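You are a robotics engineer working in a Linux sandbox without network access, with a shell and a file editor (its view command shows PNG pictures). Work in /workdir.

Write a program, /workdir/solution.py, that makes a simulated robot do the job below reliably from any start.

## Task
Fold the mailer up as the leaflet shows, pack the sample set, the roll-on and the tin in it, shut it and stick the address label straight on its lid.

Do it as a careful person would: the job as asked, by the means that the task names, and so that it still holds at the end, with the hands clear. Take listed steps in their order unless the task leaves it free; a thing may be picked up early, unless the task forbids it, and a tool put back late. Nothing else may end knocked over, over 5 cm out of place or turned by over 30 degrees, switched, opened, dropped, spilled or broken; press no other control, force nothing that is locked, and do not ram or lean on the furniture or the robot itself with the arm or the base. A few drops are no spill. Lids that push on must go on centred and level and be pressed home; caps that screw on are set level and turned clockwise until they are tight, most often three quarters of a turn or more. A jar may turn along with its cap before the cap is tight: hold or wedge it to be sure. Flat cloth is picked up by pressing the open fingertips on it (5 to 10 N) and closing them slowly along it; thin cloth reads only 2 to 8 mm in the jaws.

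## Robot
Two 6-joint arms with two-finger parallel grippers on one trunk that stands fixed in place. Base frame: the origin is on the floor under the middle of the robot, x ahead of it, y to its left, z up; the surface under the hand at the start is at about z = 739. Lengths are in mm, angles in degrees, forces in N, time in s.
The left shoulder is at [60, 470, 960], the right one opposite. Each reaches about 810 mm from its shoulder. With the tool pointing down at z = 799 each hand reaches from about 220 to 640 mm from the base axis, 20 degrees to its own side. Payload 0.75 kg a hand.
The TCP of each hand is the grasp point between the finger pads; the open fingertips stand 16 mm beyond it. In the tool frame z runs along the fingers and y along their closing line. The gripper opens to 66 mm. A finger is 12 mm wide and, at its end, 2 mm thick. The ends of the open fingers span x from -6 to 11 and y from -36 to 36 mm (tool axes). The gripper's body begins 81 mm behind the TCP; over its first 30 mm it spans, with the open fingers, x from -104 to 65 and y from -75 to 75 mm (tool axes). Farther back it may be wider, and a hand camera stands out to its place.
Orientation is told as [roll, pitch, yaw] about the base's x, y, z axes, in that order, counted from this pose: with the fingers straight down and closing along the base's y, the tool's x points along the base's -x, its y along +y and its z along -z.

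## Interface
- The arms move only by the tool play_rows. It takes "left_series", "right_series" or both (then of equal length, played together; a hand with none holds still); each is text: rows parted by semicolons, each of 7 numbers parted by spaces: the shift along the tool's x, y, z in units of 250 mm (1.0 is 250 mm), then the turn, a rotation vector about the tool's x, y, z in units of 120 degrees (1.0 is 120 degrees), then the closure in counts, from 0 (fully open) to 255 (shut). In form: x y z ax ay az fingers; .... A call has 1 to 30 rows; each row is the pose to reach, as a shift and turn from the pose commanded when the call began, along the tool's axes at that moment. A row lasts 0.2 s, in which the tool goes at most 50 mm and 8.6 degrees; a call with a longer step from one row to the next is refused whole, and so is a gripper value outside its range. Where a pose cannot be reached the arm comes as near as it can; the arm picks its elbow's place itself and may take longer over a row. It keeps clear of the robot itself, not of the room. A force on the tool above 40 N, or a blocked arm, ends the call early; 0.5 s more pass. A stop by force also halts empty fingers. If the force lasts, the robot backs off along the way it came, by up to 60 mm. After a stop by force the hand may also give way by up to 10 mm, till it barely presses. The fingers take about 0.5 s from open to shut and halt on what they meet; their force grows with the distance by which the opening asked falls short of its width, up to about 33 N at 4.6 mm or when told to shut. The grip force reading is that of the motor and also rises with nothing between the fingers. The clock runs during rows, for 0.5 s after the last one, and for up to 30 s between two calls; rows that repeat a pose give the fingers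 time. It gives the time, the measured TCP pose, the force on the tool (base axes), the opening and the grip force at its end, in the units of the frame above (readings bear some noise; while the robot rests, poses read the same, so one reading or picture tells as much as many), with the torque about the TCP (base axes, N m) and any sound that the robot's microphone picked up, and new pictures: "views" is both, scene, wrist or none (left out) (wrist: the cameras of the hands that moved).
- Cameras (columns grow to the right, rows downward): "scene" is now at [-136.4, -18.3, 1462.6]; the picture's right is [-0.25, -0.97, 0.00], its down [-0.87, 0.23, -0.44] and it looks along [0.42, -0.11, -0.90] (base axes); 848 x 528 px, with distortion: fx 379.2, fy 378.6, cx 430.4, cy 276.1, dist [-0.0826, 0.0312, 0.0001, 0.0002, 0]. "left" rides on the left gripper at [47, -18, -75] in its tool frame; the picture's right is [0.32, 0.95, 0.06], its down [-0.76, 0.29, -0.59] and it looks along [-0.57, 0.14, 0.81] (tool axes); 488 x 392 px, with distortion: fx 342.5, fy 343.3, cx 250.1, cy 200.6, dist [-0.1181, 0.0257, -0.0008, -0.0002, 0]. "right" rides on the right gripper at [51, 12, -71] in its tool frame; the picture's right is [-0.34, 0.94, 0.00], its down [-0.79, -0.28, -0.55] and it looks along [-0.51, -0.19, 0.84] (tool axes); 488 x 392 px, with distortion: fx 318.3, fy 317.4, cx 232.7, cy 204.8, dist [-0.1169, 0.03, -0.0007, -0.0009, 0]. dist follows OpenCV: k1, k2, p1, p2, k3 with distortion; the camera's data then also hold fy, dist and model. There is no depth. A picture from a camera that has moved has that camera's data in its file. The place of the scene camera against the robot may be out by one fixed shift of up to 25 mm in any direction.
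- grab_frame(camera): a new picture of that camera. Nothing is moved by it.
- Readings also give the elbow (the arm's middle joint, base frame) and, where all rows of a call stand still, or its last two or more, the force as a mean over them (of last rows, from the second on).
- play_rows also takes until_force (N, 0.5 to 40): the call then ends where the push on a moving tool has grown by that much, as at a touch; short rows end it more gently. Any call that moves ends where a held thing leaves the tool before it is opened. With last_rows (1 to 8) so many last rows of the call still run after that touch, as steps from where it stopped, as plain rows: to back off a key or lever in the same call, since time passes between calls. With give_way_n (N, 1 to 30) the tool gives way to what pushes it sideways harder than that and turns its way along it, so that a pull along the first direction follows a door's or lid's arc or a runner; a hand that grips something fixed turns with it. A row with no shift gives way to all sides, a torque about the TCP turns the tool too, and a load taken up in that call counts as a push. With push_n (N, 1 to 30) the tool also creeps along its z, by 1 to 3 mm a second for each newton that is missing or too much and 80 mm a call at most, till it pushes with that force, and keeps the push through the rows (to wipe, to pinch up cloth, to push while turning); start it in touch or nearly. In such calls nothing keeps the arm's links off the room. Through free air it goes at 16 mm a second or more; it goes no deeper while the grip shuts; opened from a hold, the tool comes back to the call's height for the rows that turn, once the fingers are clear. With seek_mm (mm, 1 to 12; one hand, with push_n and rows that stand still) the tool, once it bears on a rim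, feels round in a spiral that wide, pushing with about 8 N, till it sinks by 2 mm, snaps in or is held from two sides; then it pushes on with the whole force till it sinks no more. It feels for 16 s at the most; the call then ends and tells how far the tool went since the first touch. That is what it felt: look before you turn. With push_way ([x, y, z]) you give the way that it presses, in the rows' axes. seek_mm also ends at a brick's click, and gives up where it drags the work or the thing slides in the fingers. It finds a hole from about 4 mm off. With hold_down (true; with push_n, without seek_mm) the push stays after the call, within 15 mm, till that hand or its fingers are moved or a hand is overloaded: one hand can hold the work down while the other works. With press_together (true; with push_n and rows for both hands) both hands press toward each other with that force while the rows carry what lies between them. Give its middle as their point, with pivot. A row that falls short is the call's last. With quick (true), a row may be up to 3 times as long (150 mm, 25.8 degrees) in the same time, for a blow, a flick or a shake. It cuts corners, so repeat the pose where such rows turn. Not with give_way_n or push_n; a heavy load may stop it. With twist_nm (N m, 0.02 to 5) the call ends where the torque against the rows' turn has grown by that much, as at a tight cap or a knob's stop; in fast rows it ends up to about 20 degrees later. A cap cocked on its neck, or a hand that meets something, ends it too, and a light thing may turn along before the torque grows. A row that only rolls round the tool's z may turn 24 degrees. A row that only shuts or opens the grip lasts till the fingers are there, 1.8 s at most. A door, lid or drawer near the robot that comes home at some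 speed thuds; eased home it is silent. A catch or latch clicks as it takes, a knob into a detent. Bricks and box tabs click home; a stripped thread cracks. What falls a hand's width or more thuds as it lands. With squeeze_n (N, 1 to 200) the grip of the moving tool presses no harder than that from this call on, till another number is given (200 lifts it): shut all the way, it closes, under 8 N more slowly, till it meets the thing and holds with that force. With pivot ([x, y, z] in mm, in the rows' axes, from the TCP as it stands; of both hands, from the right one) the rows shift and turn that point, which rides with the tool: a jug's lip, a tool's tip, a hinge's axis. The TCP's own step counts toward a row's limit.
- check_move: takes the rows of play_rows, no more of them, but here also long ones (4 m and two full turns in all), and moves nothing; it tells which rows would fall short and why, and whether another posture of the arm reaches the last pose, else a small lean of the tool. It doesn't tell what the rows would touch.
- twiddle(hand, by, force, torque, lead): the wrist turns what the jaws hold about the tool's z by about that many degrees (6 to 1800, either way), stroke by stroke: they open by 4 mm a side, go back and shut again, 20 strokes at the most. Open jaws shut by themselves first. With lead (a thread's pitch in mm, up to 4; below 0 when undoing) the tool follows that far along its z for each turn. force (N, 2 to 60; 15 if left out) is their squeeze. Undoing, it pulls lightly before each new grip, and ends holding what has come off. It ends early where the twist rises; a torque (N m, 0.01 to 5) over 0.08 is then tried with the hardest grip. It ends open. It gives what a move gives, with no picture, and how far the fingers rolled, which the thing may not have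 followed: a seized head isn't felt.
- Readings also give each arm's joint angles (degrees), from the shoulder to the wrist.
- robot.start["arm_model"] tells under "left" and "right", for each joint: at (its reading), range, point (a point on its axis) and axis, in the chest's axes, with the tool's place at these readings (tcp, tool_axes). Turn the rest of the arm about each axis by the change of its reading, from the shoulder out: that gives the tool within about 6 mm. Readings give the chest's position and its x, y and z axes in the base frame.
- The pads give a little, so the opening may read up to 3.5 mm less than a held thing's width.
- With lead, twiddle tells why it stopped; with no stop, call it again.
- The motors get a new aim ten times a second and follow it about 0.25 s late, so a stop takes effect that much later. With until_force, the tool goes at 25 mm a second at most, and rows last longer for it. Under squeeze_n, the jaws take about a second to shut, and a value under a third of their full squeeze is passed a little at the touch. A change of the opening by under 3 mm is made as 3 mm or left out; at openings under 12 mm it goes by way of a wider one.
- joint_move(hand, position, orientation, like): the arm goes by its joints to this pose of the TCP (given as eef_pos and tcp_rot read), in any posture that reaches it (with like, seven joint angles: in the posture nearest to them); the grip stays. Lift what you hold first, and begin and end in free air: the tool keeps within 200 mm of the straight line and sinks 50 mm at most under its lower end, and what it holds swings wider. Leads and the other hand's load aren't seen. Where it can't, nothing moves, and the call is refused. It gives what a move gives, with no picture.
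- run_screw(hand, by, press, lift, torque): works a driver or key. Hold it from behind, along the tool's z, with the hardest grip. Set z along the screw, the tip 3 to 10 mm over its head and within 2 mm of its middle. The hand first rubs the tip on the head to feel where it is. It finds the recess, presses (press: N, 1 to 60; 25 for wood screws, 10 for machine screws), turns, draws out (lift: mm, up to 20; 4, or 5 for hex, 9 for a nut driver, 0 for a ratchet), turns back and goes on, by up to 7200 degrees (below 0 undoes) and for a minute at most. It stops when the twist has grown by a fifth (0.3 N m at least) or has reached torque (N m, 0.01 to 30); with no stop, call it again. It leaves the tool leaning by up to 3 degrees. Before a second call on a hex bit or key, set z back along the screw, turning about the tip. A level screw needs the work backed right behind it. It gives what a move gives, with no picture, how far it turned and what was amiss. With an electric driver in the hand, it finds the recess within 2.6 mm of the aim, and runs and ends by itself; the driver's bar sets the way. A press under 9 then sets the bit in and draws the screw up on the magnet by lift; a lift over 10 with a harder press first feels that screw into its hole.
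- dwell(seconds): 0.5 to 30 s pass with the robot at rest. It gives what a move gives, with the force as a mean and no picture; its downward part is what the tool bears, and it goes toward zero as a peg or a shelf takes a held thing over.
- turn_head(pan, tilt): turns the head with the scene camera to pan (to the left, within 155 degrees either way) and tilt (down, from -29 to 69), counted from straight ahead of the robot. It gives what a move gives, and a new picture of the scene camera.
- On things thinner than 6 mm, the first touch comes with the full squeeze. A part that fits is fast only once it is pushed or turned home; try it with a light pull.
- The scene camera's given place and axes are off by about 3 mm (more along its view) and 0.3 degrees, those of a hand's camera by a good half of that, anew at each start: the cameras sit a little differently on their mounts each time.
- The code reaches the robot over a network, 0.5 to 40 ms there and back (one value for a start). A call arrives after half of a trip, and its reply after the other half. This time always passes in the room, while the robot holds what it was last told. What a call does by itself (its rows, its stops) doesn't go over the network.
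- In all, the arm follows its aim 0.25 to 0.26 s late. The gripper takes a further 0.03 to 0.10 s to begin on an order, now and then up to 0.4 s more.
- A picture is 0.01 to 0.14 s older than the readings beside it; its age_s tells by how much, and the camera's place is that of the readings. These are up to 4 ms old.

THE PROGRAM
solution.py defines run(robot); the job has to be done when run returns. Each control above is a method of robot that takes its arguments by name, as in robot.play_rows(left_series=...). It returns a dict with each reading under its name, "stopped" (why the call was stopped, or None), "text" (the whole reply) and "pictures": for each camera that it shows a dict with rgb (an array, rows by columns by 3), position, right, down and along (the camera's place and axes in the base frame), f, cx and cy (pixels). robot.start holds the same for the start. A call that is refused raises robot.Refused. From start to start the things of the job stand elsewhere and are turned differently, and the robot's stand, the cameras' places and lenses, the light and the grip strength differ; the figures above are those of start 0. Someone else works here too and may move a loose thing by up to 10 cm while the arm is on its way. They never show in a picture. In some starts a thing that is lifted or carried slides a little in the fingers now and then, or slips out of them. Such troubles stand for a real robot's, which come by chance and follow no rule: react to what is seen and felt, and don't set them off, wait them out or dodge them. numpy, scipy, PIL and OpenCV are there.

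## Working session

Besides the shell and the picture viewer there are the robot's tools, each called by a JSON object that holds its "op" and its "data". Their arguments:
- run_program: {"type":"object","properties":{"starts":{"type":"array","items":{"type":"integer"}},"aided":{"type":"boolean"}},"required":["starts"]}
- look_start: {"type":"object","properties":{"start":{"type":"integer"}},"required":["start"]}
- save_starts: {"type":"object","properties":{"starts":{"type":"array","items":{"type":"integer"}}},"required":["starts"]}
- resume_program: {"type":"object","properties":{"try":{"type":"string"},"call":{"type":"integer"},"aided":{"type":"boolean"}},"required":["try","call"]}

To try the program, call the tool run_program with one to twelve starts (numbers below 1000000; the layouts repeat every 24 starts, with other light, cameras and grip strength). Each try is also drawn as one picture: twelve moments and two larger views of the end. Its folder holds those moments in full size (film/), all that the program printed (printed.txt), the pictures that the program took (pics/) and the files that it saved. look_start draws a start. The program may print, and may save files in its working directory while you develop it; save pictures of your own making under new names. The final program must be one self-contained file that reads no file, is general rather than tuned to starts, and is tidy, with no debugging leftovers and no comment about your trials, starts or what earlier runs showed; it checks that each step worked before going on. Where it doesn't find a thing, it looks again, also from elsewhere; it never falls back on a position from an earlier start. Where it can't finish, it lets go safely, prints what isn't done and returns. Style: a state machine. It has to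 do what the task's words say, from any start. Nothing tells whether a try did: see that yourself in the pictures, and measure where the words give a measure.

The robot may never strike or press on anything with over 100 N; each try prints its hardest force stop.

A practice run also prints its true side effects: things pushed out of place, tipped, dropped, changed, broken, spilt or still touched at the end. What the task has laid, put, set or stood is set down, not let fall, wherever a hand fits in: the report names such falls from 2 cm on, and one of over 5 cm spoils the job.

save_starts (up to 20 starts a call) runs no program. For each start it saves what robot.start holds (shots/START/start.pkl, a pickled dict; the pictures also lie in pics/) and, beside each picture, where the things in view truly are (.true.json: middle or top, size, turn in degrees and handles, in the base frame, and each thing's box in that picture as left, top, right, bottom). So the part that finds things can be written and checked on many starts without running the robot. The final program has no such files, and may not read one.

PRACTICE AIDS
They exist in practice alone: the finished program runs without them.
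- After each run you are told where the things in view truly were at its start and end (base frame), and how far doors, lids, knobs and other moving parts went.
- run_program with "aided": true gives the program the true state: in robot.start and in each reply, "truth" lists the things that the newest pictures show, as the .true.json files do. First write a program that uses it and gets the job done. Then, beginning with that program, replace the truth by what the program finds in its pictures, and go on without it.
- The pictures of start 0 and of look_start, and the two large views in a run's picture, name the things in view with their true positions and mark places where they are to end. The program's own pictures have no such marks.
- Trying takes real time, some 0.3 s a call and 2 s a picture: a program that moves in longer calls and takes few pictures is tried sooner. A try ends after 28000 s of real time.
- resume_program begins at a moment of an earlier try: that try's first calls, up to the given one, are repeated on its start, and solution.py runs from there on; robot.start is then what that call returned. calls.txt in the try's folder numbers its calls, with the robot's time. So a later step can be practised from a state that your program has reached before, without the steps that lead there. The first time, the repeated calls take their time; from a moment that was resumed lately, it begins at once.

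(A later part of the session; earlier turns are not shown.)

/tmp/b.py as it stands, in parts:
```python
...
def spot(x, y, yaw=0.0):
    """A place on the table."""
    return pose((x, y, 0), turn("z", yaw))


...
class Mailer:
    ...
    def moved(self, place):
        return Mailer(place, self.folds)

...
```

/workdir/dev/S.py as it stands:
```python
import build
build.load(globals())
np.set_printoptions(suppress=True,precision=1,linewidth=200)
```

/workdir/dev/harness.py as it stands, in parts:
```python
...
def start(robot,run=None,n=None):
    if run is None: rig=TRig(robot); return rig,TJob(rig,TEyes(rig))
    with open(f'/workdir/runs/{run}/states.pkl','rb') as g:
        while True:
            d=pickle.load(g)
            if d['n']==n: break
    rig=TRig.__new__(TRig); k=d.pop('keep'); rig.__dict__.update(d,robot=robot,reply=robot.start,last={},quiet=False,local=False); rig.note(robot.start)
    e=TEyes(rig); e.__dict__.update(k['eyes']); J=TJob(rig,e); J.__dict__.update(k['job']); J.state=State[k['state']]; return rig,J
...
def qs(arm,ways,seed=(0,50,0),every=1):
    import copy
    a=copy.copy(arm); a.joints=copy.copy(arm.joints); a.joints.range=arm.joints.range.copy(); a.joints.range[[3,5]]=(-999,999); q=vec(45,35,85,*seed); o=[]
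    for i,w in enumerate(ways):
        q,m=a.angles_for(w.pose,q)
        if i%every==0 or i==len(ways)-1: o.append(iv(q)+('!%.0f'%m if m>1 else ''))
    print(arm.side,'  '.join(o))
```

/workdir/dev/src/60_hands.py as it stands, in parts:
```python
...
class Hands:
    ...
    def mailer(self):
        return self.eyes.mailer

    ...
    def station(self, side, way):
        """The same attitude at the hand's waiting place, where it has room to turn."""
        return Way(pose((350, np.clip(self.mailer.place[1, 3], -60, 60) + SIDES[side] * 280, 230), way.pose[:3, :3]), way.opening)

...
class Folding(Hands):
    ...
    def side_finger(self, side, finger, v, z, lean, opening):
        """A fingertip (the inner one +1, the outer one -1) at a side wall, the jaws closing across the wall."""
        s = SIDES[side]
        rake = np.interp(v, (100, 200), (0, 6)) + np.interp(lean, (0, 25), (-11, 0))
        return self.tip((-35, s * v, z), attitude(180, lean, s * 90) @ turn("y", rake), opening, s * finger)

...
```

{"op": "run_program", "data": {"starts": [0,1,2,3,5,6], "aided": true}}

```text
start 0: the program ran to its end; ended at 1037 s after 597 calls; force stops 0; side effects: none; picture: runs/059_start0/film.png
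truly, at the start (base frame, mm): mailer middle [309.0, -64.0, 741.0], turned -104.0 degrees; sample set middle [464.0, 198.0, 747.0], turned 57.0 degrees; mailer inside top [313.0, -65.0, 742.0], turned -104.0 degrees; roll-on middle [317.0, 266.0, 748.0], turned -45.0 degrees; tin middle [563.0, 298.0, 747.0], turned 45.0 degrees; address label middle [395.0, -345.0, 815.0], turned -109.0 degrees; mailer left inner wall middle [359.0, 141.0, 741.0], turned to 0.0 degrees (shut 90.0, open 0.0); mailer left wall top middle [350.0, 104.0, 741.0], turned to 0.0 degrees (shut 90.0, open 0.0); mailer back wall middle [401.0, -86.0, 741.0], turned to -0.0 degrees (shut 90.0, open 0.0); mailer right back ear middle [370.0, -204.0, 741.0], turned to 0.0 degrees (shut 90.0, open 0.0); mailer right outer wall middle [277.0, -194.0, 741.0], turned to -0.0 degrees (shut 90.0, open 0.0); mailer left outer wall middle [341.0, 66.0, 741.0], turned to -0.0 degrees (shut 90.0, open 0.0); mailer right wall top middle [268.0, -232.0, 741.0], turned to 0.0 degrees (shut 90.0, open 0.0); mailer front wall middle [217.0, -41.0, 741.0], turned to 0.0 degrees (shut 90.0, open 0.0); mailer lid middle [491.0, -108.0, 741.0], turned to -0.0 degrees (shut 90.0, open 0.0); mailer left back ear middle [428.0, 32.0, 741.0], turned to 0.0 degrees (shut 90.0, open 0.0)
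truly, at the end (base frame, mm): mailer middle [401.0, -4.0, 741.0], turned -87.0 degrees; sample set middle [399.0, 5.0, 750.0], turned 2.0 degrees; mailer inside top [405.0, -4.0, 742.0], turned -87.0 degrees; roll-on middle [396.0, 57.0, 751.0], turned 3.0 degrees; tin middle [402.0, -57.0, 750.0], turned 47.0 degrees; address label middle [395.0, -345.0, 815.0], turned -109.0 degrees; label feeder middle [436.0, -359.0, 777.0], turned -109.0 degrees; mailer right lid wing middle [406.0, -89.0, 835.0], turned to 93.6 degrees (shut 90.0, open 0.0); mailer right wall top middle [406.0, -99.0, 812.0], turned to 80.8 degrees (shut 90.0, open 0.0); mailer left lid wing middle [397.0, 82.0, 835.0], turned to 91.8 degrees (shut 90.0, open 0.0); mailer left wall top middle [396.0, 91.0, 812.0], turned to 80.3 degrees (shut 90.0, open 0.0); mailer right front ear middle [374.0, -101.0, 775.0], turned to 89.5 degrees (shut 90.0, open 0.0); mailer right outer wall middle [406.0, -102.0, 777.0], turned to 89.7 degrees (shut 90.0, open 0.0); mailer right inner wall middle [406.0, -95.0, 778.0], turned to 98.6 degrees (shut 90.0, open 0.0); mailer right back ear middle [439.0, -97.0, 775.0], turned to 89.5 degrees (shut 90.0, open 0.0); mailer left outer wall middle [396.0, 95.0, 777.0], turned to 89.7 degrees (shut 90.0, open 0.0)
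truly, parts that move: mailer left inner wall turns from 90 (shut) to 0 (open) degrees: 0 at the start, 0 to 110 on the way, 99 at the end; mailer left wall top turns from 90 (shut) to 0 (open) degrees: 0 at the start, 0 to 88.3 on the way, 80.3 at the end; mailer back wall turns from 90 (shut) to 0 (open) degrees: -0 at the start, -0 to 91 on the way, 89.6 at the end; mailer right back ear turns from 90 (shut) to 0 (open) degrees: 0 at the start, 0 to 148.4 on the way, 89.5 at the end; mailer right outer wall turns from 90 (shut) to 0 (open) degrees: -0 at the start, -0.1 to 90.3 on the way, 89.7 at the end; mailer left outer wall turns from 90 (shut) to 0 (open) degrees: -0 at the start, -0 to 90.4 on the way, 89.7 at the end; mailer right wall top turns from 90 (shut) to 0 (open) degrees: 0 at the start, 0 to 87.8 on the way, 80.8 at the end; mailer front wall turns from 90 (shut) to 0 (open) degrees: 0 at the start, 0 to 148.2 on the way, 90.6 at the end

start 1: the program ran to its end; ended at 1067 s after 621 calls; force stops 0; side effects: none; picture: runs/059_start1/film.png
truly, at the start (base frame, mm): mailer middle [313.0, -30.0, 736.0], turned -92.0 degrees; sample set middle [516.0, 222.0, 742.0], turned 88.0 degrees; mailer inside top [317.0, -30.0, 737.0], turned -92.0 degrees; roll-on middle [388.0, 293.0, 743.0], turned -89.0 degrees; tin middle [230.0, 226.0, 742.0], turned -37.0 degrees; address label middle [429.0, -353.0, 809.0], turned -64.0 degrees; mailer front wall middle [219.0, -27.0, 736.0], turned to 0.0 degrees (shut 90.0, open 0.0); mailer right outer wall middle [308.0, -164.0, 736.0], turned to -0.0 degrees (shut 90.0, open 0.0); mailer right front ear middle [215.0, -148.0, 736.0], turned to -0.0 degrees (shut 90.0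, open 0.0); mailer right wall top middle [307.0, -203.0, 736.0], turned to 0.0 degrees (shut 90.0, open 0.0); mailer back wall middle [407.0, -33.0, 736.0], turned to -0.0 degrees (shut 90.0, open 0.0); mailer right back ear middle [402.0, -155.0, 736.0], turned to 0.0 degrees (shut 90.0, open 0.0); mailer left inner wall middle [320.0, 181.0, 736.0], turned to 0.0 degrees (shut 90.0, open 0.0); mailer left wall top middle [319.0, 143.0, 736.0], turned to 0.0 degrees (shut 90.0, open 0.0); mailer right inner wall middle [305.0, -241.0, 736.0], turned to 0.0 degrees (shut 90.0, open 0.0); mailer left front ear middle [224.0, 94.0, 736.0], turned to -0.0 degrees (shut 90.0, open 0.0)
truly, at the end (base frame, mm): mailer middle [384.0, -19.0, 736.0], turned -88.0 degrees; sample set middle [389.0, -73.0, 745.0], turned 5.0 degrees; mailer inside top [388.0, -19.0, 737.0], turned -88.0 degrees; roll-on middle [385.0, -19.0, 746.0], turned -178.0 degrees; tin middle [384.0, 36.0, 745.0], turned 147.0 degrees; address label middle [429.0, -353.0, 809.0], turned -64.0 degrees; label feeder middle [468.0, -335.0, 772.0], turned -64.0 degrees; mailer right lid wing middle [383.0, -107.0, 820.0], turned to 88.5 degrees (shut 90.0, open 0.0); mailer left lid wing middle [377.0, 66.0, 820.0], turned to 92.0 degrees (shut 90.0, open 0.0); mailer right wall top middle [388.0, -114.0, 807.0], turned to 81.3 degrees (shut 90.0, open 0.0); mailer left wall top middle [381.0, 76.0, 807.0], turned to 81.2 degrees (shut 90.0, open 0.0); mailer right outer wall middle [388.0, -118.0, 771.0], turned to 89.7 degrees (shut 90.0, open 0.0); mailer left outer wall middle [381.0, 79.0, 771.0], turned to 89.7 degrees (shut 90.0, open 0.0); mailer right front ear middle [356.0, -116.0, 769.0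], turned to 89.5 degrees (shut 90.0, open 0.0); mailer left front ear middle [349.0, 74.0, 769.0], turned to 89.5 degrees (shut 90.0, open 0.0); mailer right inner wall middle [388.0, -111.0, 773.0], turned to 98.1 degrees (shut 90.0, open 0.0)
truly, parts that move: mailer front wall turns from 90 (shut) to 0 (open) degrees: 0 at the start, 0 to 147.5 on the way, 90.8 at the end; mailer right outer wall turns from 90 (shut) to 0 (open) degrees: -0 at the start, -0.1 to 90.3 on the way, 89.7 at the end; mailer right front ear turns from 90 (shut) to 0 (open) degrees: -0 at the start, -26.3 to 145.5 on the way, 89.5 at the end; mailer right wall top turns from 90 (shut) to 0 (open) degrees: 0 at the start, 0 to 92.6 on the way, 81.3 at the end; mailer back wall turns from 90 (shut) to 0 (open) degrees: -0 at the start, -0 to 91.1 on the way, 91 at the end; mailer right back ear turns from 90 (shut) to 0 (open) degrees: 0 at the start, 0 to 147.6 on the way, 89.5 at the end; mailer left inner wall turns from 90 (shut) to 0 (open) degrees: 0 at the start, 0 to 110.5 on the way, 98.2 at the end; mailer left wall top turns from 90 (shut) to 0 (open) degrees: 0 at the start, 0 to 93.1 on the way, 81.2 at the end

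start 2: the program ran to its end; ended at 550 s after 337 calls; force stops 0; side effects: none; picture: runs/059_start2/film.png
truly, at the start (base frame, mm): mailer middle [315.0, -145.0, 733.0], turned -105.0 degrees; sample set middle [534.0, 1.0, 740.0], turned -124.0 degrees; mailer inside top [319.0, -146.0, 735.0], turned -105.0 degrees; roll-on middle [581.0, 124.0, 740.0], turned -154.0 degrees; tin middle [327.0, 152.0, 739.0], turned 53.0 degrees; address label middle [487.0, -443.0, 807.0], turned -127.0 degrees; mailer left inner wall middle [369.0, 59.0, 733.0], turned to 0.0 degrees (shut 90.0, open 0.0); mailer right back ear middle [374.0, -286.0, 733.0], turned to 0.0 degrees (shut 90.0, open 0.0); mailer left wall top middle [360.0, 22.0, 733.0], turned to -0.0 degrees (shut 90.0, open 0.0); mailer right lid wing middle [467.0, -303.0, 733.0], turned to 0.0 degrees (shut 90.0, open 0.0); mailer back wall middle [406.0, -169.0, 733.0], turned to -0.0 degrees (shut 90.0, open 0.0); mailer left outer wall middle [349.0, -15.0, 733.0], turned to 0.0 degrees (shut 90.0, open 0.0); mailer lid middle [496.0, -193.0, 733.0], turned to 0.0 degrees (shut 90.0, open 0.0); mailer left front ear middle [256.0, -4.0, 733.0], turned to 0.0 degrees (shut 90.0, open 0.0); mailer right outer wall middle [280.0, -274.0, 733.0], turned to 0.0 degrees (shut 90.0, open 0.0); mailer right wall top middle [270.0, -312.0, 733.0], turned to -0.0 degrees (shut 90.0, open 0.0)
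truly, at the end (base frame, mm): mailer middle [375.0, 34.0, 733.0], turned -83.0 degrees; sample set middle [606.0, 197.0, 740.0], turned -54.0 degrees; mailer inside top [379.0, 34.0, 735.0], turned -83.0 degrees; roll-on middle [528.0, 186.0, 740.0], turned -90.0 degrees; tin middle [549.0, 94.0, 739.0], turned 79.0 degrees; address label middle [487.0, -443.0, 807.0], turned -127.0 degrees; mailer right inner wall middle [390.0, -100.0, 828.0], turned to 13.7 degrees (shut 90.0, open 0.0); mailer right wall top middle [391.0, -109.0, 791.0], turned to 41.1 degrees (shut 90.0, open 0.0); mailer left inner wall middle [351.0, 243.0, 734.0], turned to 0.0 degrees (shut 90.0, open 0.0); mailer left wall top middle [355.0, 205.0, 733.0], turned to 0.4 degrees (shut 90.0, open 0.0); mailer right outer wall middle [389.0, -87.0, 761.0], turned to 49.9 degrees (shut 90.0, open 0.0); mailer left lid wing middle [510.0, 164.0, 825.0], turned to 1.4 degrees (shut 90.0, open 0.0); mailer right front ear middle [349.0, -66.0, 770.0], turned to 86.7 degrees (shut 90.0, open 0.0); mailer left front ear middle [294.0, 146.0, 767.0], turned to -9.6 degrees (shut 90.0, open 0.0); mailer left back ear middle [439.0, 162.0, 762.0], turned to 15.3 degrees (shut 90.0, open 0.0); mailer left outer wall middle [359.0, 167.0, 733.0], turned to 0.0 degrees (shut 90.0, open 0.0)
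truly, parts that move: mailer left inner wall turns from 90 (shut) to 0 (open) degrees: 0 at the start, 0 to 0 on the way, 0 at the end; mailer right back ear turns from 90 (shut) to 0 (open) degrees: 0 at the start, 0 to 148.1 on the way, 87.5 at the end; mailer left wall top turns from 90 (shut) to 0 (open) degrees: -0 at the start, -0 to 0.4 on the way, 0.4 at the end; mailer right lid wing turns from 90 (shut) to 0 (open) degrees: 0 at the start, -0.7 to 0.8 on the way, 0.7 at the end; mailer back wall turns from 90 (shut) to 0 (open) degrees: -0 at the start, -0 to 91.4 on the way, 44.7 at the end; mailer left outer wall turns from 90 (shut) to 0 (open) degrees: 0 at the start, 0 to 2.4 on the way, 0 at the end; mailer lid turns from 90 (shut) to 0 (open) degrees: 0 at the start, -0.8 to 0.6 on the way, 0.6 at the end; mailer left front ear turns from 90 (shut) to 0 (open) degrees: 0 at the start, -23.6 to 0 on the way, -9.6 at the end

start 3: the program ran to its end; ended at 985 s after 568 calls; force stops 0; side effects: wj tin was dropped, not set down; tin was let fall 10 cm into its place; picture: runs/059_start3/film.png
truly, at the start (base frame, mm): mailer middle [299.0, -94.0, 739.0], turned -110.0 degrees; sample set middle [258.0, 148.0, 745.0], turned -150.0 degrees; mailer inside top [303.0, -95.0, 740.0], turned -110.0 degrees; roll-on middle [559.0, 128.0, 745.0], turned 41.0 degrees; tin middle [407.0, 166.0, 745.0], turned 37.0 degrees; address label middle [394.0, -421.0, 812.0], turned -113.0 degrees; mailer right back ear middle [345.0, -240.0, 739.0], turned to 0.0 degrees (shut 90.0, open 0.0); mailer back wall middle [388.0, -126.0, 739.0], turned to -0.0 degrees (shut 90.0, open 0.0); mailer right lid wing middle [437.0, -264.0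, 739.0], turned to 0.0 degrees (shut 90.0, open 0.0); mailer right outer wall middle [253.0, -220.0, 739.0], turned to -0.0 degrees (shut 90.0, open 0.0); mailer right wall top middle [240.0, -257.0, 739.0], turned to 0.0 degrees (shut 90.0, open 0.0); mailer lid middle [475.0, -158.0, 739.0], turned to -0.0 degrees (shut 90.0, open 0.0); mailer right inner wall middle [227.0, -293.0, 739.0], turned to 0.0 degrees (shut 90.0, open 0.0); mailer left inner wall middle [371.0, 105.0, 739.0], turned to 0.0 degrees (shut 90.0, open 0.0); mailer left wall top middle [358.0, 69.0, 739.0], turned to 0.0 degrees (shut 90.0, open 0.0); mailer left outer wall middle [344.0, 32.0, 739.0], turned to -0.0 degrees (shut 90.0, open 0.0)
truly, at the end (base frame, mm): mailer middle [367.0, -20.0, 739.0], turned -78.0 degrees; sample set middle [381.0, -75.0, 748.0], turned -162.0 degrees; mailer inside top [371.0, -19.0, 740.0], turned -78.0 degrees; roll-on middle [354.0, 37.0, 748.0], turned 11.0 degrees; tin middle [363.0, -24.0, 748.0], turned -156.0 degrees; address label middle [394.0, -421.0, 812.0], turned -113.0 degrees; mailer left lid wing middle [393.0, 100.0, 867.0], turned to 14.6 degrees (shut 90.0, open 0.0); mailer right lid wing middle [445.0, -120.0, 867.0], turned to 1.1 degrees (shut 90.0, open 0.0); mailer left wall top middle [347.0, 73.0, 810.0], turned to 81.4 degrees (shut 90.0, open 0.0); mailer right wall top middle [386.0, -113.0, 810.0], turned to 80.4 degrees (shut 90.0, open 0.0); label feeder middle [433.0, -438.0, 775.0], turned -113.0 degrees; mailer left outer wall middle [347.0, 76.0, 774.0], turned to 89.7 degrees (shut 90.0, open 0.0); mailer right front ear middle [354.0, -120.0, 773.0], turned to 89.5 degrees (shut 90.0, open 0.0); mailer left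 back ear middle [379.0, 79.0, 773.0], turned to 89.5 degrees (shut 90.0, open 0.0); mailer left inner wall middle [348.0, 69.0, 776.0], turned to 98.0 degrees (shut 90.0, open 0.0); mailer right outer wall middle [387.0, -117.0, 774.0], turned to 89.7 degrees (shut 90.0, open 0.0)
truly, parts that move: mailer right back ear turns from 90 (shut) to 0 (open) degrees: 0 at the start, 0 to 147.6 on the way, 89.5 at the end; mailer back wall turns from 90 (shut) to 0 (open) degrees: -0 at the start, -0 to 91 on the way, 90.3 at the end; mailer right lid wing turns from 90 (shut) to 0 (open) degrees: 0 at the start, -1.2 to 1.2 on the way, 1.1 at the end; mailer right outer wall turns from 90 (shut) to 0 (open) degrees: -0 at the start, -0.1 to 90.3 on the way, 89.7 at the end; mailer right wall top turns from 90 (shut) to 0 (open) degrees: 0 at the start, 0 to 93.2 on the way, 80.4 at the end; mailer lid turns from 90 (shut) to 0 (open) degrees: -0 at the start, -0.9 to 1.9 on the way, 1.4 at the end; mailer right inner wall turns from 90 (shut) to 0 (open) degrees: 0 at the start, 0 to 110.3 on the way, 98.9 at the end; mailer left inner wall turns from 90 (shut) to 0 (open) degrees: 0 at the start, 0 to 109.9 on the way, 98 at the end

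start 5: the program ran to its end; ended at 1145 s after 670 calls; force stops 0; side effects: none; picture: runs/059_start5/film.png
truly, at the start (base frame, mm): mailer middle [307.0, 11.0, 747.0], turned -60.0 degrees; sample set middle [546.0, 281.0, 753.0], turned 144.0 degrees; mailer inside top [311.0, 13.0, 748.0], turned -60.0 degrees; roll-on middle [366.0, 305.0, 753.0], turned 157.0 degrees; tin middle [291.0, 273.0, 754.0], turned -108.0 degrees; address label middle [414.0, -347.0, 820.0], turned -95.0 degrees; mailer left lid wing middle [413.0, 202.0, 747.0], turned to 0.0 degrees (shut 90.0, open 0.0); mailer left back ear middle [328.0, 162.0, 747.0], turned to 0.0 degrees (shut 90.0, open 0.0); mailer front wall middle [226.0, -36.0, 747.0], turned to 0.0 degrees (shut 90.0, open 0.0); mailer right front ear middle [287.0, -141.0, 747.0], turned to -0.0 degrees (shut 90.0, open 0.0); mailer right outer wall middle [374.0, -106.0, 747.0], turned to -0.0 degrees (shut 90.0, open 0.0); mailer lid middle [470.0, 104.0, 747.0], turned to -0.0 degrees (shut 90.0, open 0.0); mailer tuck flap middle [547.0, 148.0, 747.0], turned to -0.0 degrees (shut 90.0, open 0.0); mailer left inner wall middle [202.0, 194.0, 747.0], turned to 0.0 degrees (shut 90.0, open 0.0); mailer left wall top middle [221.0, 160.0, 747.0], turned to 0.0 degrees (shut 90.0, open 0.0); mailer right wall top middle [394.0, -139.0, 747.0], turned to 0.0 degrees (shut 90.0, open 0.0)
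truly, at the end (base frame, mm): mailer middle [392.0, -10.0, 747.0], turned -88.0 degrees; sample set middle [393.0, -60.0, 756.0], turned 6.0 degrees; mailer inside top [396.0, -10.0, 748.0], turned -88.0 degrees; roll-on middle [391.0, -7.0, 756.0], turned -178.0 degrees; address label middle [414.0, -347.0, 820.0], turned -95.0 degrees; label feeder middle [457.0, -351.0, 783.0], turned -95.0 degrees; mailer left lid wing middle [385.0, 76.0, 829.0], turned to 90.1 degrees (shut 90.0, open 0.0); mailer right lid wing middle [390.0, -97.0, 829.0], turned to 91.2 degrees (shut 90.0, open 0.0); mailer left wall top middle [389.0, 85.0, 818.0], turned to 81.8 degrees (shut 90.0, open 0.0); mailer right wall top middle [395.0, -106.0, 818.0], turned to 88.7 degrees (shut 90.0, open 0.0); mailer right front ear middle [363.0, -106.0, 780.0], turned to 89.5 degrees (shut 90.0, open 0.0); mailer left outer wall middle [389.0, 88.0, 782.0], turned to 89.7 degrees (shut 90.0, open 0.0); mailer right outer wall middle [395.0, -109.0, 782.0], turned to 89.6 degrees (shut 90.0, open 0.0); mailer left inner wall middle [390.0, 81.0, 784.0], turned to 97.6 degrees (shut 90.0, open 0.0); mailer right inner wall middle [395.0, -102.0, 783.0], turned to 90.7 degrees (shut 90.0, open 0.0); mailer right back ear middle [427.0, -104.0, 780.0], turned to 89.5 degrees (shut 90.0, open 0.0)
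truly, parts that move: mailer left lid wing turns from 90 (shut) to 0 (open) degrees: 0 at the start, 0 to 154.1 on the way, 90.1 at the end; mailer left back ear turns from 90 (shut) to 0 (open) degrees: 0 at the start, 0 to 146.4 on the way, 89.5 at the end; mailer front wall turns from 90 (shut) to 0 (open) degrees: 0 at the start, 0 to 147.4 on the way, 90.7 at the end; mailer right front ear turns from 90 (shut) to 0 (open) degrees: -0 at the start, -26.1 to 143.8 on the way, 89.5 at the end; mailer right outer wall turns from 90 (shut) to 0 (open) degrees: -0 at the start, -0.1 to 90.3 on the way, 89.6 at the end; mailer lid turns from 90 (shut) to 0 (open) degrees: -0 at the start, -0.7 to 86.5 on the way, 54.3 at the end; mailer tuck flap turns from 90 (shut) to 0 (open) degrees: -0 at the start, -0 to 96.9 on the way, 54.8 at the end; mailer left inner wall turns from 90 (shut) to 0 (open) degrees: 0 at the start, 0 to 110.5 on the way, 97.6 at the end

start 6: the program ran to its end; ended at 642 s after 375 calls; force stops 0; side effects: none; picture: runs/059_start6/film.png
truly, at the start (base frame, mm): mailer middle [319.0, -123.0, 739.0], turned -93.0 degrees; sample set middle [458.0, 139.0, 745.0], turned 5.0 degrees; mailer inside top [323.0, -123.0, 740.0], turned -93.0 degrees; roll-on middle [575.0, 141.0, 745.0], turned -42.0 degrees; tin middle [327.0, 273.0, 745.0], turned 152.0 degrees; address label middle [470.0, -358.0, 813.0], turned -128.0 degrees; mailer left inner wall middle [331.0, 88.0, 739.0], turned to 0.0 degrees (shut 90.0, open 0.0); mailer right back ear middle [405.0, -249.0, 739.0], turned to 0.0 degrees (shut 90.0, open 0.0); mailer right outer wall middle [311.0, -256.0, 739.0], turned to -0.0 degrees (shut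 90.0, open 0.0); mailer left wall top middle [329.0, 50.0, 739.0], turned to 0.0 degrees (shut 90.0, open 0.0); mailer back wall middle [413.0, -128.0, 739.0], turned to -0.0 degrees (shut 90.0, open 0.0); mailer right wall top middle [309.0, -295.0, 739.0], turned to 0.0 degrees (shut 90.0, open 0.0); mailer right inner wall middle [307.0, -333.0, 739.0], turned to 0.0 degrees (shut 90.0, open 0.0); mailer left outer wall middle [326.0, 11.0, 739.0], turned to -0.0 degrees (shut 90.0, open 0.0); mailer right lid wing middle [500.0, -246.0, 739.0], turned to 0.0 degrees (shut 90.0, open 0.0); mailer right front ear middle [219.0, -239.0, 739.0], turned to -0.0 degrees (shut 90.0, open 0.0)
truly, at the end (base frame, mm): mailer middle [383.0, -10.0, 739.0], turned -88.0 degrees; sample set middle [518.0, 264.0, 745.0], turned 125.0 degrees; mailer inside top [387.0, -10.0, 740.0], turned -88.0 degrees; roll-on middle [575.0, 141.0, 745.0], turned -42.0 degrees; tin middle [273.0, 289.0, 745.0], turned 142.0 degrees; address label middle [470.0, -358.0, 813.0], turned -128.0 degrees; mailer left inner wall middle [379.0, 127.0, 833.0], turned to 1.5 degrees (shut 90.0, open 0.0); mailer left lid wing middle [441.0, 105.0, 867.0], turned to -0.7 degrees (shut 90.0, open 0.0); mailer right lid wing middle [446.0, -122.0, 867.0], turned to 1.2 degrees (shut 90.0, open 0.0); mailer left wall top middle [379.0, 135.0, 796.0], turned to 50.7 degrees (shut 90.0, open 0.0); mailer right wall top middle [385.0, -105.0, 810.0], turned to 79.3 degrees (shut 90.0, open 0.0); mailer left outer wall middle [380.0, 112.0, 766.0], turned to 48.5 degrees (shut 90.0, open 0.0); label feeder middle [504.0, -384.0, 775.0], turned -128.0 degrees; mailer left front ear middle [348.0, 85.0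, 773.0], turned to 86.5 degrees (shut 90.0, open 0.0); mailer right outer wall middle [386.0, -109.0, 775.0], turned to 89.7 degrees (shut 90.0, open 0.0); mailer right front ear middle [353.0, -106.0, 773.0], turned to 89.5 degrees (shut 90.0, open 0.0)
truly, parts that move: mailer left inner wall turns from 90 (shut) to 0 (open) degrees: 0 at the start, 0 to 12 on the way, 1.5 at the end; mailer right back ear turns from 90 (shut) to 0 (open) degrees: 0 at the start, 0 to 146.9 on the way, 89.5 at the end; mailer right outer wall turns from 90 (shut) to 0 (open) degrees: -0 at the start, -0.1 to 90.3 on the way, 89.7 at the end; mailer left wall top turns from 90 (shut) to 0 (open) degrees: 0 at the start, 0 to 87.9 on the way, 50.7 at the end; mailer back wall turns from 90 (shut) to 0 (open) degrees: -0 at the start, -0 to 91.2 on the way, 89.3 at the end; mailer right wall top turns from 90 (shut) to 0 (open) degrees: 0 at the start, 0 to 86.2 on the way, 79.3 at the end; mailer right inner wall turns from 90 (shut) to 0 (open) degrees: 0 at the start, 0 to 110.4 on the way, 100 at the end; mailer left outer wall turns from 90 (shut) to 0 (open) degrees: -0 at the start, -0 to 89 on the way, 48.5 at the end
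```

```bash
cd /workdir/dev; ./ov ../runs/059*/out.txt
```

```text
== ../runs/059_start0/out.txt
0 MEASURE;83 SURVEY;88 LAY_OUT;106 LAY_OUT;124 LAY_OUT;133 LAY_OUT;135 START_BACK_WALL;180 MOVE_UP;196 START_FRONT_WALL;217 FOLD_FRONT_WALL;239 FOLD_RIGHT_EARS;287 ROLL_RIGHT_SIDE;324 FOLD_LEFT_EARS;359 ROLL_LEFT_SIDE;394 PACK;423 PACK;457 PACK;482 FOLD_LID_FLAPS;560 SHUT;SHUT: the lid stands at 86 degrees;574 SHUT;SHUT: the lid stands at 24 degrees;587 SHUT;SHUT: the mailer is not recognised;Not done: shutting the lid, sticking the label on;
== ../runs/059_start1/out.txt
0 MEASURE;83 SURVEY;92 LAY_OUT;110 LAY_OUT;LAY_OUT: the roll-on is not between the fingers;123 LAY_OUT;141 LAY_OUT;150 LAY_OUT;152 START_BACK_WALL;197 MOVE_UP;213 START_FRONT_WALL;234 FOLD_FRONT_WALL;256 FOLD_RIGHT_EARS;304 ROLL_RIGHT_SIDE;342 FOLD_LEFT_EARS;377 ROLL_LEFT_SIDE;412 PACK;441 PACK;468 PACK;500 FOLD_LID_FLAPS;578 SHUT;SHUT: the lid stands at 54 degrees;592 SHUT;SHUT: the lid stands at 55 degrees;605 SHUT;SHUT: the lid stands at 55 degrees;Not done: shutting the lid, sticking the label on;
== ../runs/059_start2/out.txt
0 MEASURE;75 SURVEY;80 LAY_OUT;105 LAY_OUT;130 LAY_OUT;148 LAY_OUT;157 LAY_OUT;159 START_BACK_WALL;204 MOVE_UP;220 START_FRONT_WALL;241 FOLD_FRONT_WALL;263 FOLD_RIGHT_EARS;311 ROLL_RIGHT_SIDE;ROLL_RIGHT_SIDE: the right arm has no posture for [368. -51.  70.];328 ROLL_RIGHT_SIDE;ROLL_RIGHT_SIDE: the right arm has no posture for [368. -51.  70.];329 ROLL_RIGHT_SIDE;ROLL_RIGHT_SIDE: the right arm has no posture for [368. -51.  70.];Not done: folding the mailer, packing the goods, shutting the lid, sticking the label on;
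== ../runs/059_start3/out.txt
0 MEASURE;79 SURVEY;84 LAY_OUT;102 LAY_OUT;120 LAY_OUT;LAY_OUT: the tin is not between the fingers;133 LAY_OUT;151 LAY_OUT;160 LAY_OUT;162 START_BACK_WALL;207 MOVE_UP;223 START_FRONT_WALL;244 FOLD_FRONT_WALL;266 FOLD_RIGHT_EARS;314 ROLL_RIGHT_SIDE;351 FOLD_LEFT_EARS;386 ROLL_LEFT_SIDE;421 PACK;450 PACK;PACK: the sample set is still out of grasp;459 PACK;493 PACK;PACK: the tin is still out of grasp;502 PACK;534 FOLD_LID_FLAPS;FOLD_LID_FLAPS: the move was stopped: left hand out of reach, approached as far as the arm can;549 FOLD_LID_FLAPS;FOLD_LID_FLAPS: the move was stopped: left hand out of reach, approached as far as the arm can;557 FOLD_LID_FLAPS;FOLD_LID_FLAPS: the move was stopped: left hand out of reach, approached as far as the arm can;Not done: shutting the lid, sticking the label on;
== ../runs/059_start5/out.txt
0 MEASURE;87 SURVEY;92 LAY_OUT;110 LAY_OUT;128 LAY_OUT;LAY_OUT: the tin is not between the fingers;141 LAY_OUT;159 LAY_OUT;168 LAY_OUT;170 START_BACK_WALL;215 MOVE_UP;231 START_FRONT_WALL;252 FOLD_FRONT_WALL;274 FOLD_RIGHT_EARS;322 ROLL_RIGHT_SIDE;ROLL_RIGHT_SIDE: the right arm does not reach [ 350. -297.  230.];letting go: the right arm does not reach [ 350. -297.  230.];359 ROLL_RIGHT_SIDE;388 FOLD_LEFT_EARS;423 ROLL_LEFT_SIDE;461 PACK;497 PACK;524 PACK;549 FOLD_LID_FLAPS;627 SHUT;SHUT: the lid stands at 53 degrees;641 SHUT;SHUT: the lid stands at 54 degrees;654 SHUT;SHUT: the lid stands at 55 degrees;Not done: shutting the lid, sticking the label on;
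== ../runs/059_start6/out.txt
0 MEASURE;77 SURVEY;82 LAY_OUT;100 LAY_OUT;118 LAY_OUT;127 LAY_OUT;129 START_BACK_WALL;174 MOVE_UP;190 START_FRONT_WALL;211 FOLD_FRONT_WALL;233 FOLD_RIGHT_EARS;281 ROLL_RIGHT_SIDE;318 FOLD_LEFT_EARS;353 ROLL_LEFT_SIDE;ROLL_LEFT_SIDE: the left arm has no posture for [351.  78.  70.];370 ROLL_LEFT_SIDE;ROLL_LEFT_SIDE: the left arm has no posture for [351.  77.  70.];371 ROLL_LEFT_SIDE;ROLL_LEFT_SIDE: the left arm has no posture for [351.  77.  70.];Not done: folding the mailer, packing the goods, shutting the lid, sticking the label on;
```

```bash
cd /workdir/dev && ./show 059_start1 578 592 170; echo; ./show 059_start0 560 590 170; echo; ./show 058_start4 494 510 170; grep -n "def shut_lid" -A32 ../runs/058_start4/built.py | tail -20
```

```text
  578 982s twist:348  [R lag 0,2,-1 F 5,0,-3 o28]
## 578 982s SHUT 
  579 984s shut_lid:466  q 9,-4,124,-136,-64,76
  580 986s shut_lid:466  [R lag -2,0,1 F -4,-2,-1 o45]
# 583 shut_lid:466 (380 -20 y1)  ERR 1,0,0 
  584 989s shut_lid:467  [R lag -2,1,2 F -4,-4,1 o45]
  585 996s shut_lid:468 (378 -22 y0) fw:91 lid:85 tf:66 liw:98 llw:115 rlw:89 samp(381,-75,10 y3 t0) roll(379,-22,12 y179 t0) tin(380,34,10 y145 t0)
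  586 997s shut_lid:468  [R lag 2,3,7 F 0,0,12 o66]
  587 1005s shut_lid:469 
  588 1006s shut_lid:471 lid:55 tf:60 llw:92 rlw:88 [R lag 0,3,3 F 0,1,-2 o66]
# 591 shut_lid:471 (378 -22 y0) lid:54 tf:60 ERR 1,0,-1 
  592 1012s shut_lid:471 bw:91 lid:54 [R lag -2,1,2 F 1,2,-2 o66]SHUT: the lid stands at 54 degrees
#! recover
## 592 1012s SHUT 

  560 970s twist:348  [R lag 1,0,-2 F 4,0,-4 o28]
## 560 970s SHUT 
  561 972s shut_lid:466  q 10,-5,124,-133,-65,78
  562 973s shut_lid:466 (383 -9 y1) [R lag 0,1,-2 F -6,-4,-3 o34]
# 565 shut_lid:466 (383 -9 y1) tf:58 liw:99 ERR 1,0,0 tf-14 liw-8
  566 976s shut_lid:467  [R lag 0,2,0 F -6,-4,-2 o34]
  567 983s shut_lid:468 fw:91 lid:84 tf:62 llw:113 roll(379,54,10 y0 t0) tin(386,-66,10 y48 t0)
  568 984s shut_lid:468  [R lag 3,3,7 F 2,2,10 o66]
  569 992s shut_lid:469 lid:86 tf:59 llw:117 roll(380,52,12 y0 t0)
  570 993s shut_lid:471 lid:84 tf:57 llw:113 [R lag -1,2,3 F 0,-1,-1 o66]
# 573 shut_lid:471 (383 -9 y1) lid:84 tf:57 liw:99 llw:113 riw:99 ERR -2,0,0 liw-8 llw-23 riw-9
  574 998s shut_lid:471 bw:91 lid:54 tf:58 llw:92 [R lag 1,-1,1 F 1,1,-2 o66]SHUT: the lid stands at 86 degrees
#! recover
## 574 998s SHUT 
  575 999s shut_lid:466  q 12,-14,134,-125,-47,61
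  576 1001s shut_lid:466  [R lag 0,0,1 F -3,-3,2 o66]
# 579 shut_lid:466 (383 -9 y1) lid:54 liw:99 ERR -1,0,0 lid+35 liw-8
  580 1004s shut_lid:467 (402 -3 y7 t6) tf:59 rlw:124 samp(400,6,20 y6 t6) roll(393,58,16 y6 t6) tin(409,-54,28 y52 t6) [R lag 16,-11,5 F -8,-23,16 o66]
  581 1010s shut_lid:468 (406 -2 y7 t6) tf:60 samp(403,8,20 y7 t6) roll(396,59,16 y7 t6) tin(413,-53,26 y52 t6) [R lag 12,-10,0 F 2,-8,10 o66]
  582 1018s shut_lid:469 (405 -1 y7 t6) samp(403,8,20 y6 t6) roll(396,60,14 y6 t6) tin(412,-53,26 y51 t6)
  583 1019s shut_lid:471 (398 -6 y3 t8) tf:47 rlw:118 samp(396,4,24 y2 t8) roll(393,56,16 y3 t8) tin(399,-57,32 y46 t8) [R lag 3,-2,-1 F 1,-2,-4 o66]
# 586 shut_lid:471 (398 -6 y3 t8) lid:54 tf:45 liw:99 riw:99 rlw:118 ERR 9,7,5 tf+38 liw-8 riw-9 rlw-28
  587 1026s shut_lid:471 (398 -7 y3 t7) bw:90 lid:43 rlw:94 samp(396,3,22 y2 t7) roll(393,55,16 y3 t7) tin(398,-58,28 y47 t7) [R lag 0,1,1 F 5,1,0 o66]SHUT: the lid stand
#! recover
## 587 1026s SHUT 
  588 1027s shut_lid:466 samp(395,3,20 y2 t7) q 13,-6,125,-131,-61,68
  589 1028s shut_lid:466 (398 -7 y3 t6) samp(395,3,20 y2 t6) roll(392,55,16 y3 t6) tin(398,-58,26 y47 t6) [R lag -1,-2,2 F -5,-3,0 o56]SHUT: the mailer is not recognised
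#! recover

  494 929s twist:313  [R lag 1,-1,-2 F 4,0,-3 o28]
## 494 929s SHUT 
  495 931s shut_lid:419  q 11,-2,123,-136,-65,73
  496 933s shut_lid:419  [R lag -2,1,0 F -6,-3,-1 o45]
# 499 shut_lid:419 (381 -8 y4)  ERR 0,0,0 
  500 936s shut_lid:420  [R lag -1,2,1 F -6,-4,-1 o45]
  501 942s shut_lid:421 lid:67 tf:105 samp(386,-56,10 y10 t0) [R lag -4,3,1 F -1,0,4 o60]
  502 944s shut_lid:422 fw:89 lid:82 tf:96 llw:99 tin(379,47,10 y108 t1) [R lag 6,2,9 F 0,-2,13 o64]
  503 952s shut_lid:423 lid:83 llw:101 tin(380,45,10 y109 t1)
  504 954s shut_lid:425 llw:94 samp(386,-56,12 y10 t0) tin(379,45,10 y109 t0) [R lag 1,0,3 F 1,0,-3 o64]
# 507 shut_lid:425 (381 -8 y4) lid:83 tf:96 ERR 0,0,0 
  508 958s shut_lid:425 bw:91 [R lag 0,2,1 F 2,1,-2 o64]
  509 959s release:87 (381 -10 y4) samp(387,-58,10 y10 t0) [L lag 2,-2,2 F 0,1,-1 o30]
  510 962s release:89  [L lag 3,3,-2 F 5,-2,-1 o30]
1454-
1455-        def plan():
1456-            folds = self.mailer.folds
1457-            level = 180 - folds["back wall"]
1458-            keys = np.array([(folds["lid"], folds["tuck flap"]), (20, 85), (40, 106), (level - 38, 112), (level - 24, 108)])
1459-            above = fork(*keys[0], 10)
1460-            return ([above.withdrawn(60).shifted((0, -80, 0)), above.withdrawn(50), above],
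1461-                    [fork(*(a + (b - a) * t)) for a, b in zip(keys, keys[1:]) for t in (0.25, 0.5, 0.75, 1)],
1462-                    [pressing(lid) for lid in steps(level - 22, level + 1, 5)])
1463-
1464-        near, lead, press = self.approach("right", plan)
1465-        self.rig.move("right", *near)
1466-        self.rig.move("right", *lead, speed=60)
1467-        self.rig.move("right", *press, press[-1].pushing((0, 0, -4)), speed=60)
1468-        self.rig.wait(SETTING_TIME)
1469-        self.eyes.expect(dict.fromkeys(("lid", "tuck flap", "left lid wing", "right lid wing"), 90))
1470-        self.leave("right", press[-1].raised(70), looking_at=["lid"])
1471-
1472-    def hold_front_wall(self):
1473-        def grip(fold, opening):
```

```bash
cd /workdir/dev && ./show 059_start2 311 330 150; echo; ./show 059_start6 360 372 150; echo; ./show 059_start5 329 362 150
```

```text
  311 503s twist:348  [R lag -1,1,1 F 4,4,0 o28]
## 311 503s ROLL_RIGHT_SIDE 
  312 506s raise_side:377  q 30,-4,118,-158,-51,18
  313 507s raise_side:377  [R lag -1,1,2 F -4,-2,1 o66]
# 316 raise_side:377 (401 38 y1)  ERR -1,1,1 
  317 510s raise_side:379  [R lag -1,0,0 F 1,1,2 o66]
  318 511s raise_side:380 (399 39 y1 t2) bw:91 low:2 [L lag 1,-1,-1 F -3,0,6 o2]
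  319 513s raise_side:381 (401 44 y0 t2) lbe:9 row:7 rwt:4 riw:4 [R lag 0,-1,0 F 2,0,-3 o66]
  320 514s raise_side:382 (400 44 y0) bw:90 low:1 row:10 rwt:5 riw:5 [L lag 4,6,-1 F 2,3,6 o2]
  321 519s raise_side:383 row:90 rwt:69 riw:29 rfe:90 [R lag 3,0,3 F 2,1,4 o66]
  322 527s raise_side:384 fw:83 rwt:73 riw:28
  323 530s raise_side:385 rwt:41 riw:14 [R lag 0,0,1 F 4,3,-1 o66]
# 326 raise_side:387 (400 44 y0) lbe:9 row:90 rwt:41 riw:14 ERR 0,0,0 rwt-41 riw+44ROLL_RIGHT_SIDE: the right arm has no posture for [368. -51.  70.]
#! recover
  327 535s release:100  [R lag 0,0,1 F 5,4,-1 o66]
  328 537s release:103  [R lag 0,-1,1 F 6,3,-1 o66]
## 328 537s ROLL_RIGHT_SIDE 
# 329 roll_side:155 (400 44 y0) lbe:9 row:90 riw:14 ERR 0,0,0 ROLL_RIGHT_SIDE: the right arm has no posture for [368. -51.  70.]
#! recover
## 329 537s ROLL_RIGHT_SIDE 
# 330 roll_side:155 (400 44 y0) lbe:9 row:90 riw:14 ERR 0,0,0 ROLL_RIGHT_SIDE: the right arm has no posture for [368. -51.  70.]
#! recover#! recover

  360 606s raise_side:380 (382 -15 y1 t3) low:0 [R lag -2,-1,-2 F 4,6,-4 o2]
  361 607s raise_side:381 (383 -16 y1 t3) low:5 lwt:3 liw:3 [L lag -2,3,-2 F 0,1,-3 o66]
  362 609s raise_side:382 (384 -17 y1) fw:90 low:10 lwt:5 liw:4 [R lag 0,-5,-2 F -5,-8,21 o2]
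  363 614s raise_side:383 low:89 lwt:86 liw:12 lfe:90 [L lag 1,0,3 F 1,-1,3 o66]
  364 622s raise_side:384 lwt:88 liw:10
  365 625s raise_side:385 lwt:51 liw:2 [L lag 0,0,1 F 4,-2,-1 o66]
# 368 raise_side:387 (384 -17 y1) low:89 lwt:51 liw:2 rwt:79 riw:100 ERR 0,0,-1 lwt-51 liw+50ROLL_LEFT_SIDE: the left arm has no posture for [351.  78
#! recover
  369 630s release:100  [L lag 0,0,1 F 4,-2,-2 o66]
  370 631s release:103 lfe:86 [L lag 1,0,2 F -1,0,-3 o66]
## 370 631s ROLL_LEFT_SIDE 
# 371 roll_side:155 (384 -17 y1) low:89 liw:2 rwt:79 riw:100 ERR 0,-1,-1 ROLL_LEFT_SIDE: the left arm has no posture for [351.  77.  70.]
#! recover
## 371 631s ROLL_LEFT_SIDE 
# 372 roll_side:155 (384 -17 y1) low:89 liw:2 rwt:79 riw:100 ERR 0,-1,-1 ROLL_LEFT_SIDE: the left arm has no posture for [351.  77.  70.]
#! recover#! recover

  329 495s raise_side:380 (399 81 y1 t2) bw:90 low:2 [L lag 0,-2,-2 F -5,0,5 o2]
  330 497s raise_side:381 (401 87 y1 t2) lbe:9 row:6 rwt:4 riw:3 [R lag 0,-2,1 F 1,1,-4 o66]
  331 498s raise_side:382 (401 87 y0) low:1 row:10 rwt:5 riw:4 [L lag 4,6,-1 F 2,3,7 o2]
  332 503s raise_side:383 (401 87 y1) row:90 rwt:65 riw:34 rfe:90 [R lag 4,1,3 F 0,-1,4 o66]
  333 511s raise_side:384 (401 87 y0) rwt:67
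  334 514s raise_side:385 rwt:38 riw:17 [R lag 2,0,1 F 5,3,-2 o66]
# 337 raise_side:387 (401 87 y0) lbe:9 row:90 rwt:38 riw:17 ERR -1,0,1 rwt-38 riw+34
  338 519s roll_side:400 row:50 [R lag 1,0,-1 F 1,1,2 o0]
  339 525s roll_side:401 row:84 rwt:62 riw:54 rfe:94 [R lag 2,2,-2 F 5,-1,20 o58]
  340 534s roll_side:402 (401 86 y0) rwt:70 rfe:89
  341 537s roll_side:403 (398 85 y-1) fw:85 low:0 lbe:10 row:88 rwt:73 riw:85 rbe:90 (left tool) [R lag -4,0,-4 F -1,-1,3 o21]
  342 540s drag:123 (386 -16 y0 t2) lbe:9 rwt:68 riw:83 rbe:89 [L lag 3,-2,5 F -3,4,4 o2] [R lag 0,-6,-7 F 3,4,0 o24]
  343 542s bear_down:301 (386 -18 y0) rwt:66 riw:84 (left tool) [L lag 0,0,-6 F 0,0,1 o2]
  344 544s roll_side:408 (385 -16 y-1) lbe:11 row:90 rwt:86 riw:80 rfe:90 rbe:90 [R lag -2,0,-8 F -3,-5,6 o16]
# 345 roll_side:410 (385 -16 y-1) lbe:11 rwt:86 riw:80 ERR 0,1,0 lbe-7 riw-15
  346 547s latch_side:419 (387 -13 y-1) row:88 rwt:77 riw:81 rbe:89 [R lag 1,2,-5 F -2,-5,3 o37]
  347 549s latch_side:420 (386 -16 y-1) row:90 rwt:70 riw:110 rbe:90 [R lag 0,0,-7 F 6,4,-6 o8]
  348 553s latch_side:421 
  349 555s latch_side:422 (387 -18 y0) low:1 lbe:9 rwt:69 riw:109 [R lag 2,0,-3 F 1,1,-4 o16]
  350 556s latch_side:424 (387 -17 y0) lbe:10 rwt:70 riw:110 [R lag 1,-1,-3 F 3,2,0 o8]
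  351 557s latch_side:426 (386 -17 y0) lbe:9 rwt:79 riw:101 [R lag -1,-1,-13 F 0,2,16 o9]
  352 558s latch_side:426 (385 -18 y0) low:0 rwt:80 {'heard': 'click, click'} [R lag -3,-1,-14 F 2,4,20 o9]
  353 566s latch_side:428 fw:87
  354 568s latch_side:431 fw:88 rwt:79 riw:100 [R lag 1,5,3 F -1,-1,-1 o26]
  355 569s latch_side:434  [R lag -4,2,-2 F 4,6,-2 o26]
# 358 latch_side:434 (385 -18 y0) fw:88 lbe:9 row:90 rwt:79 riw:100 ERR 0,0,0 rwt+5 riw-11 [R lag -4,2,-2 F 5,5,-2 o26]ROLL_RIGHT_SIDE: the right arm 
#! recover
  359 573s release:100  [R lag -2,2,0 F 1,1,1 o42] [R lag -2,2,0 F 1,1,1 o42]letting go: the right arm does not reach [ 350. -297.  230.]

## 359 573s ROLL_RIGHT_SIDE 
# 360 roll_side:155 (385 -18 y0) lbe:9 row:90 rwt:79 riw:100 ERR 0,0,0 rwt+5 riw-11
  361 578s roll_side:400 (386 -18 y0) [R lag -1,0,-4 F 2,0,3 o0]
  362 583s roll_side:401 (386 -18 y1) rwt:94 riw:86 [R lag -2,4,-6 F 3,-4,20 o58]
```

```bash
cd /workdir/dev && cat > t30.py <<'E'
from harness import *
import glob
class R: start={}
def load(run,n): return start(R,run,n)
if __name__=='__main__':
  for run in sorted(glob.glob('../runs/05[89]*')):
    try: rig,J=load(run[8:],130)
    except EOFError: continue
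    print(run[8:],[a.offsets.round(1) for a in rig.arms.values()])
  rig,J=load('059_start2',326); H=J.folding
  for a in rig.arms.values(): a.offsets=np.zeros(6)
  for side,pl in (('right',(398,40)),('right',(398,110)),('right',(385,-10)),('left',(385,-10))):
    J.eyes.mailer=J.eyes.mailer.moved(spot(*pl)); s=SIDES[side]
    W=[H.side_finger(side,1,*k) for k in ((260,8,25,0),(225,36,42,0),(135,83,60,35),(86,86,69,58),(86,70,35,20),(90,60,15,10),(90,54,0,10),(90,12,0,10),(90,140,0,10))]; W.append(H.station(side,W[-1]))
    for seed in ((-150,-50,20),(30,50,-160)): qs(rig.arms[side],W,seed)
E
python3 t30.py
```

```text
058_start1 [array([0.3, 0.1, 0. , 0.5, 1. , 2.1]), array([-1. , -0. ,  0.1,  1.3,  0.4, -1.5])]
058_start3 [array([-0.7,  0. ,  0.2,  2.5,  1.8, -0.4]), array([-0.7, -0.1,  0.2,  2.2, -1.9,  0.8])]
058_start4 [array([ 0.3, -0.1, -0.5, -0.6,  4. ,  1.8]), array([-0.3, -0.2,  0.6,  1.3,  1.8,  1.1])]
058_start5 [array([-0.5,  0.2, -0.3,  1.4,  0.2,  0.7]), array([-0.3, -0.3,  0.4,  0.7, -0.7, -1.5])]
058_start6 [array([-1.1,  0. ,  0.2,  4.2, -0.1, -0.8]), array([0., 0., 0., 0., 0., 0.])]
058_start8 [array([ 0.4,  0. , -0.2, -1.7,  1.4,  1. ]), array([ 0.6,  0.5,  0.3, -2.1, -0.3,  0.5])]
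059_start0 [array([ 0. , -0.2, -0.1,  0.6,  0.6,  0.8]), array([ 0.1, -0.3,  0.3, -1.3,  1.8, -1.6])]
059_start1 [array([0.2, 0.1, 0. , 0.5, 1.1, 2.1]), array([-0.9,  0.1,  0.1,  1.3,  0.5, -1.5])]
059_start2 [array([-0.7, -0.2,  0.1,  1.9,  0.5,  0.9]), array([-0.7,  0.1,  0. ,  3.3,  0. , -2.3])]
059_start3 [array([-0.7, -0.3,  0.5,  2.5,  1.8, -0.3]), array([-0.6, -0. ,  0.2,  2.3, -1.9,  0.8])]
059_start5 [array([-0.4,  0. , -0.2,  1.5,  0.2,  0.7]), array([-0.3, -0.3,  0.5,  0.7, -0.7, -1.4])]
059_start6 [array([-1.1, -0. ,  0.2,  4.2, -0.1, -0.8]), array([ 1.3,  0.3,  0.1, -6.1, -0.9,  1.5])]
right 30,27,126,-114,-20,-30  27,28,128,-84,-33,-59  32,34,120,-73,-48,-63  35,43,113,-66,-56,-66  44,32,103,-126,-30,1  49,38,85,-163,-50,38  51,49,64,-171,-74,48  51,53,64,-171,-70,47  51,43,58,-172,-86,49  36,11,96,-174,-82,34
right 30,27,126,66,20,-210  27,28,128,96,33,-239  32,34,120,107,48,-243  35,43,113,114,56,-246  44,32,103,54,30,-179  49,38,85,17,50,-142  51,49,64,9,74,-132  51,53,64,9,70,-133  51,43,58,8,86,-130  36,11,96,6,82,-146
right 40,31,117,-126,-18,-9  38,31,120,-83,-28,-50  41,38,111,-69,-42,-57  43,47,102,-62,-50,-60  50,40,88,-136,-32,17  54,48,65,-165,-58,46  55,67,29,-171,-91,54  55,70,30,-171,-86,54  55,64,19,-171,-104,57!14  38,13,93,-173,-83,36
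right 40,31,117,54,18,-189  38,31,120,97,28,-230  41,38,111,111,42,-237  43,47,102,118,50,-240  50,40,88,44,32,-163  54,48,65,15,58,-134  55,67,29,9,91,-126  55,70,30,9,86,-126  55,66,14,9,106,-123!20  38,13,93,7,83,-144
right 23,24,134,-107,-21,-45  20,25,135,-86,-36,-66  25,31,128,-75,-52,-68  30,40,121,-68,-61,-72  40,27,114,-119,-30,-11  46,31,98,-161,-45,32  48,40,81,-171,-67,44  48,45,82,-171,-61,43  48,33,76,-172,-78,46  29,6,102,-175,-81,28
right 23,24,134,73,21,-225  20,25,135,94,36,-246  25,31,128,105,52,-248  30,40,121,112,61,-252  40,27,114,61,30,-191  46,31,98,19,45,-148  48,40,81,9,67,-136  48,45,82,9,61,-137  48,33,76,8,78,-134  29,6,102,5,81,-152
left 26,24,132,-108,-20,-40  23,25,133,-84,-35,-64  28,31,126,-74,-51,-66  33,40,119,-66,-59,-70  42,28,110,-121,-30,-7  47,33,94,-162,-46,35  50,42,76,-171,-69,46  50,47,76,-171,-64,45  50,36,71,-172,-81,48  32,8,100,-174,-82,30
left 26,24,132,72,20,-220  23,25,133,96,35,-244  28,31,126,106,51,-246  33,40,119,114,59,-250  42,28,110,59,30,-187  47,33,94,19,46,-145  50,42,76,9,69,-134  50,47,76,9,64,-135  50,35,71,8,81,-132  32,8,100,6,82,-150
```

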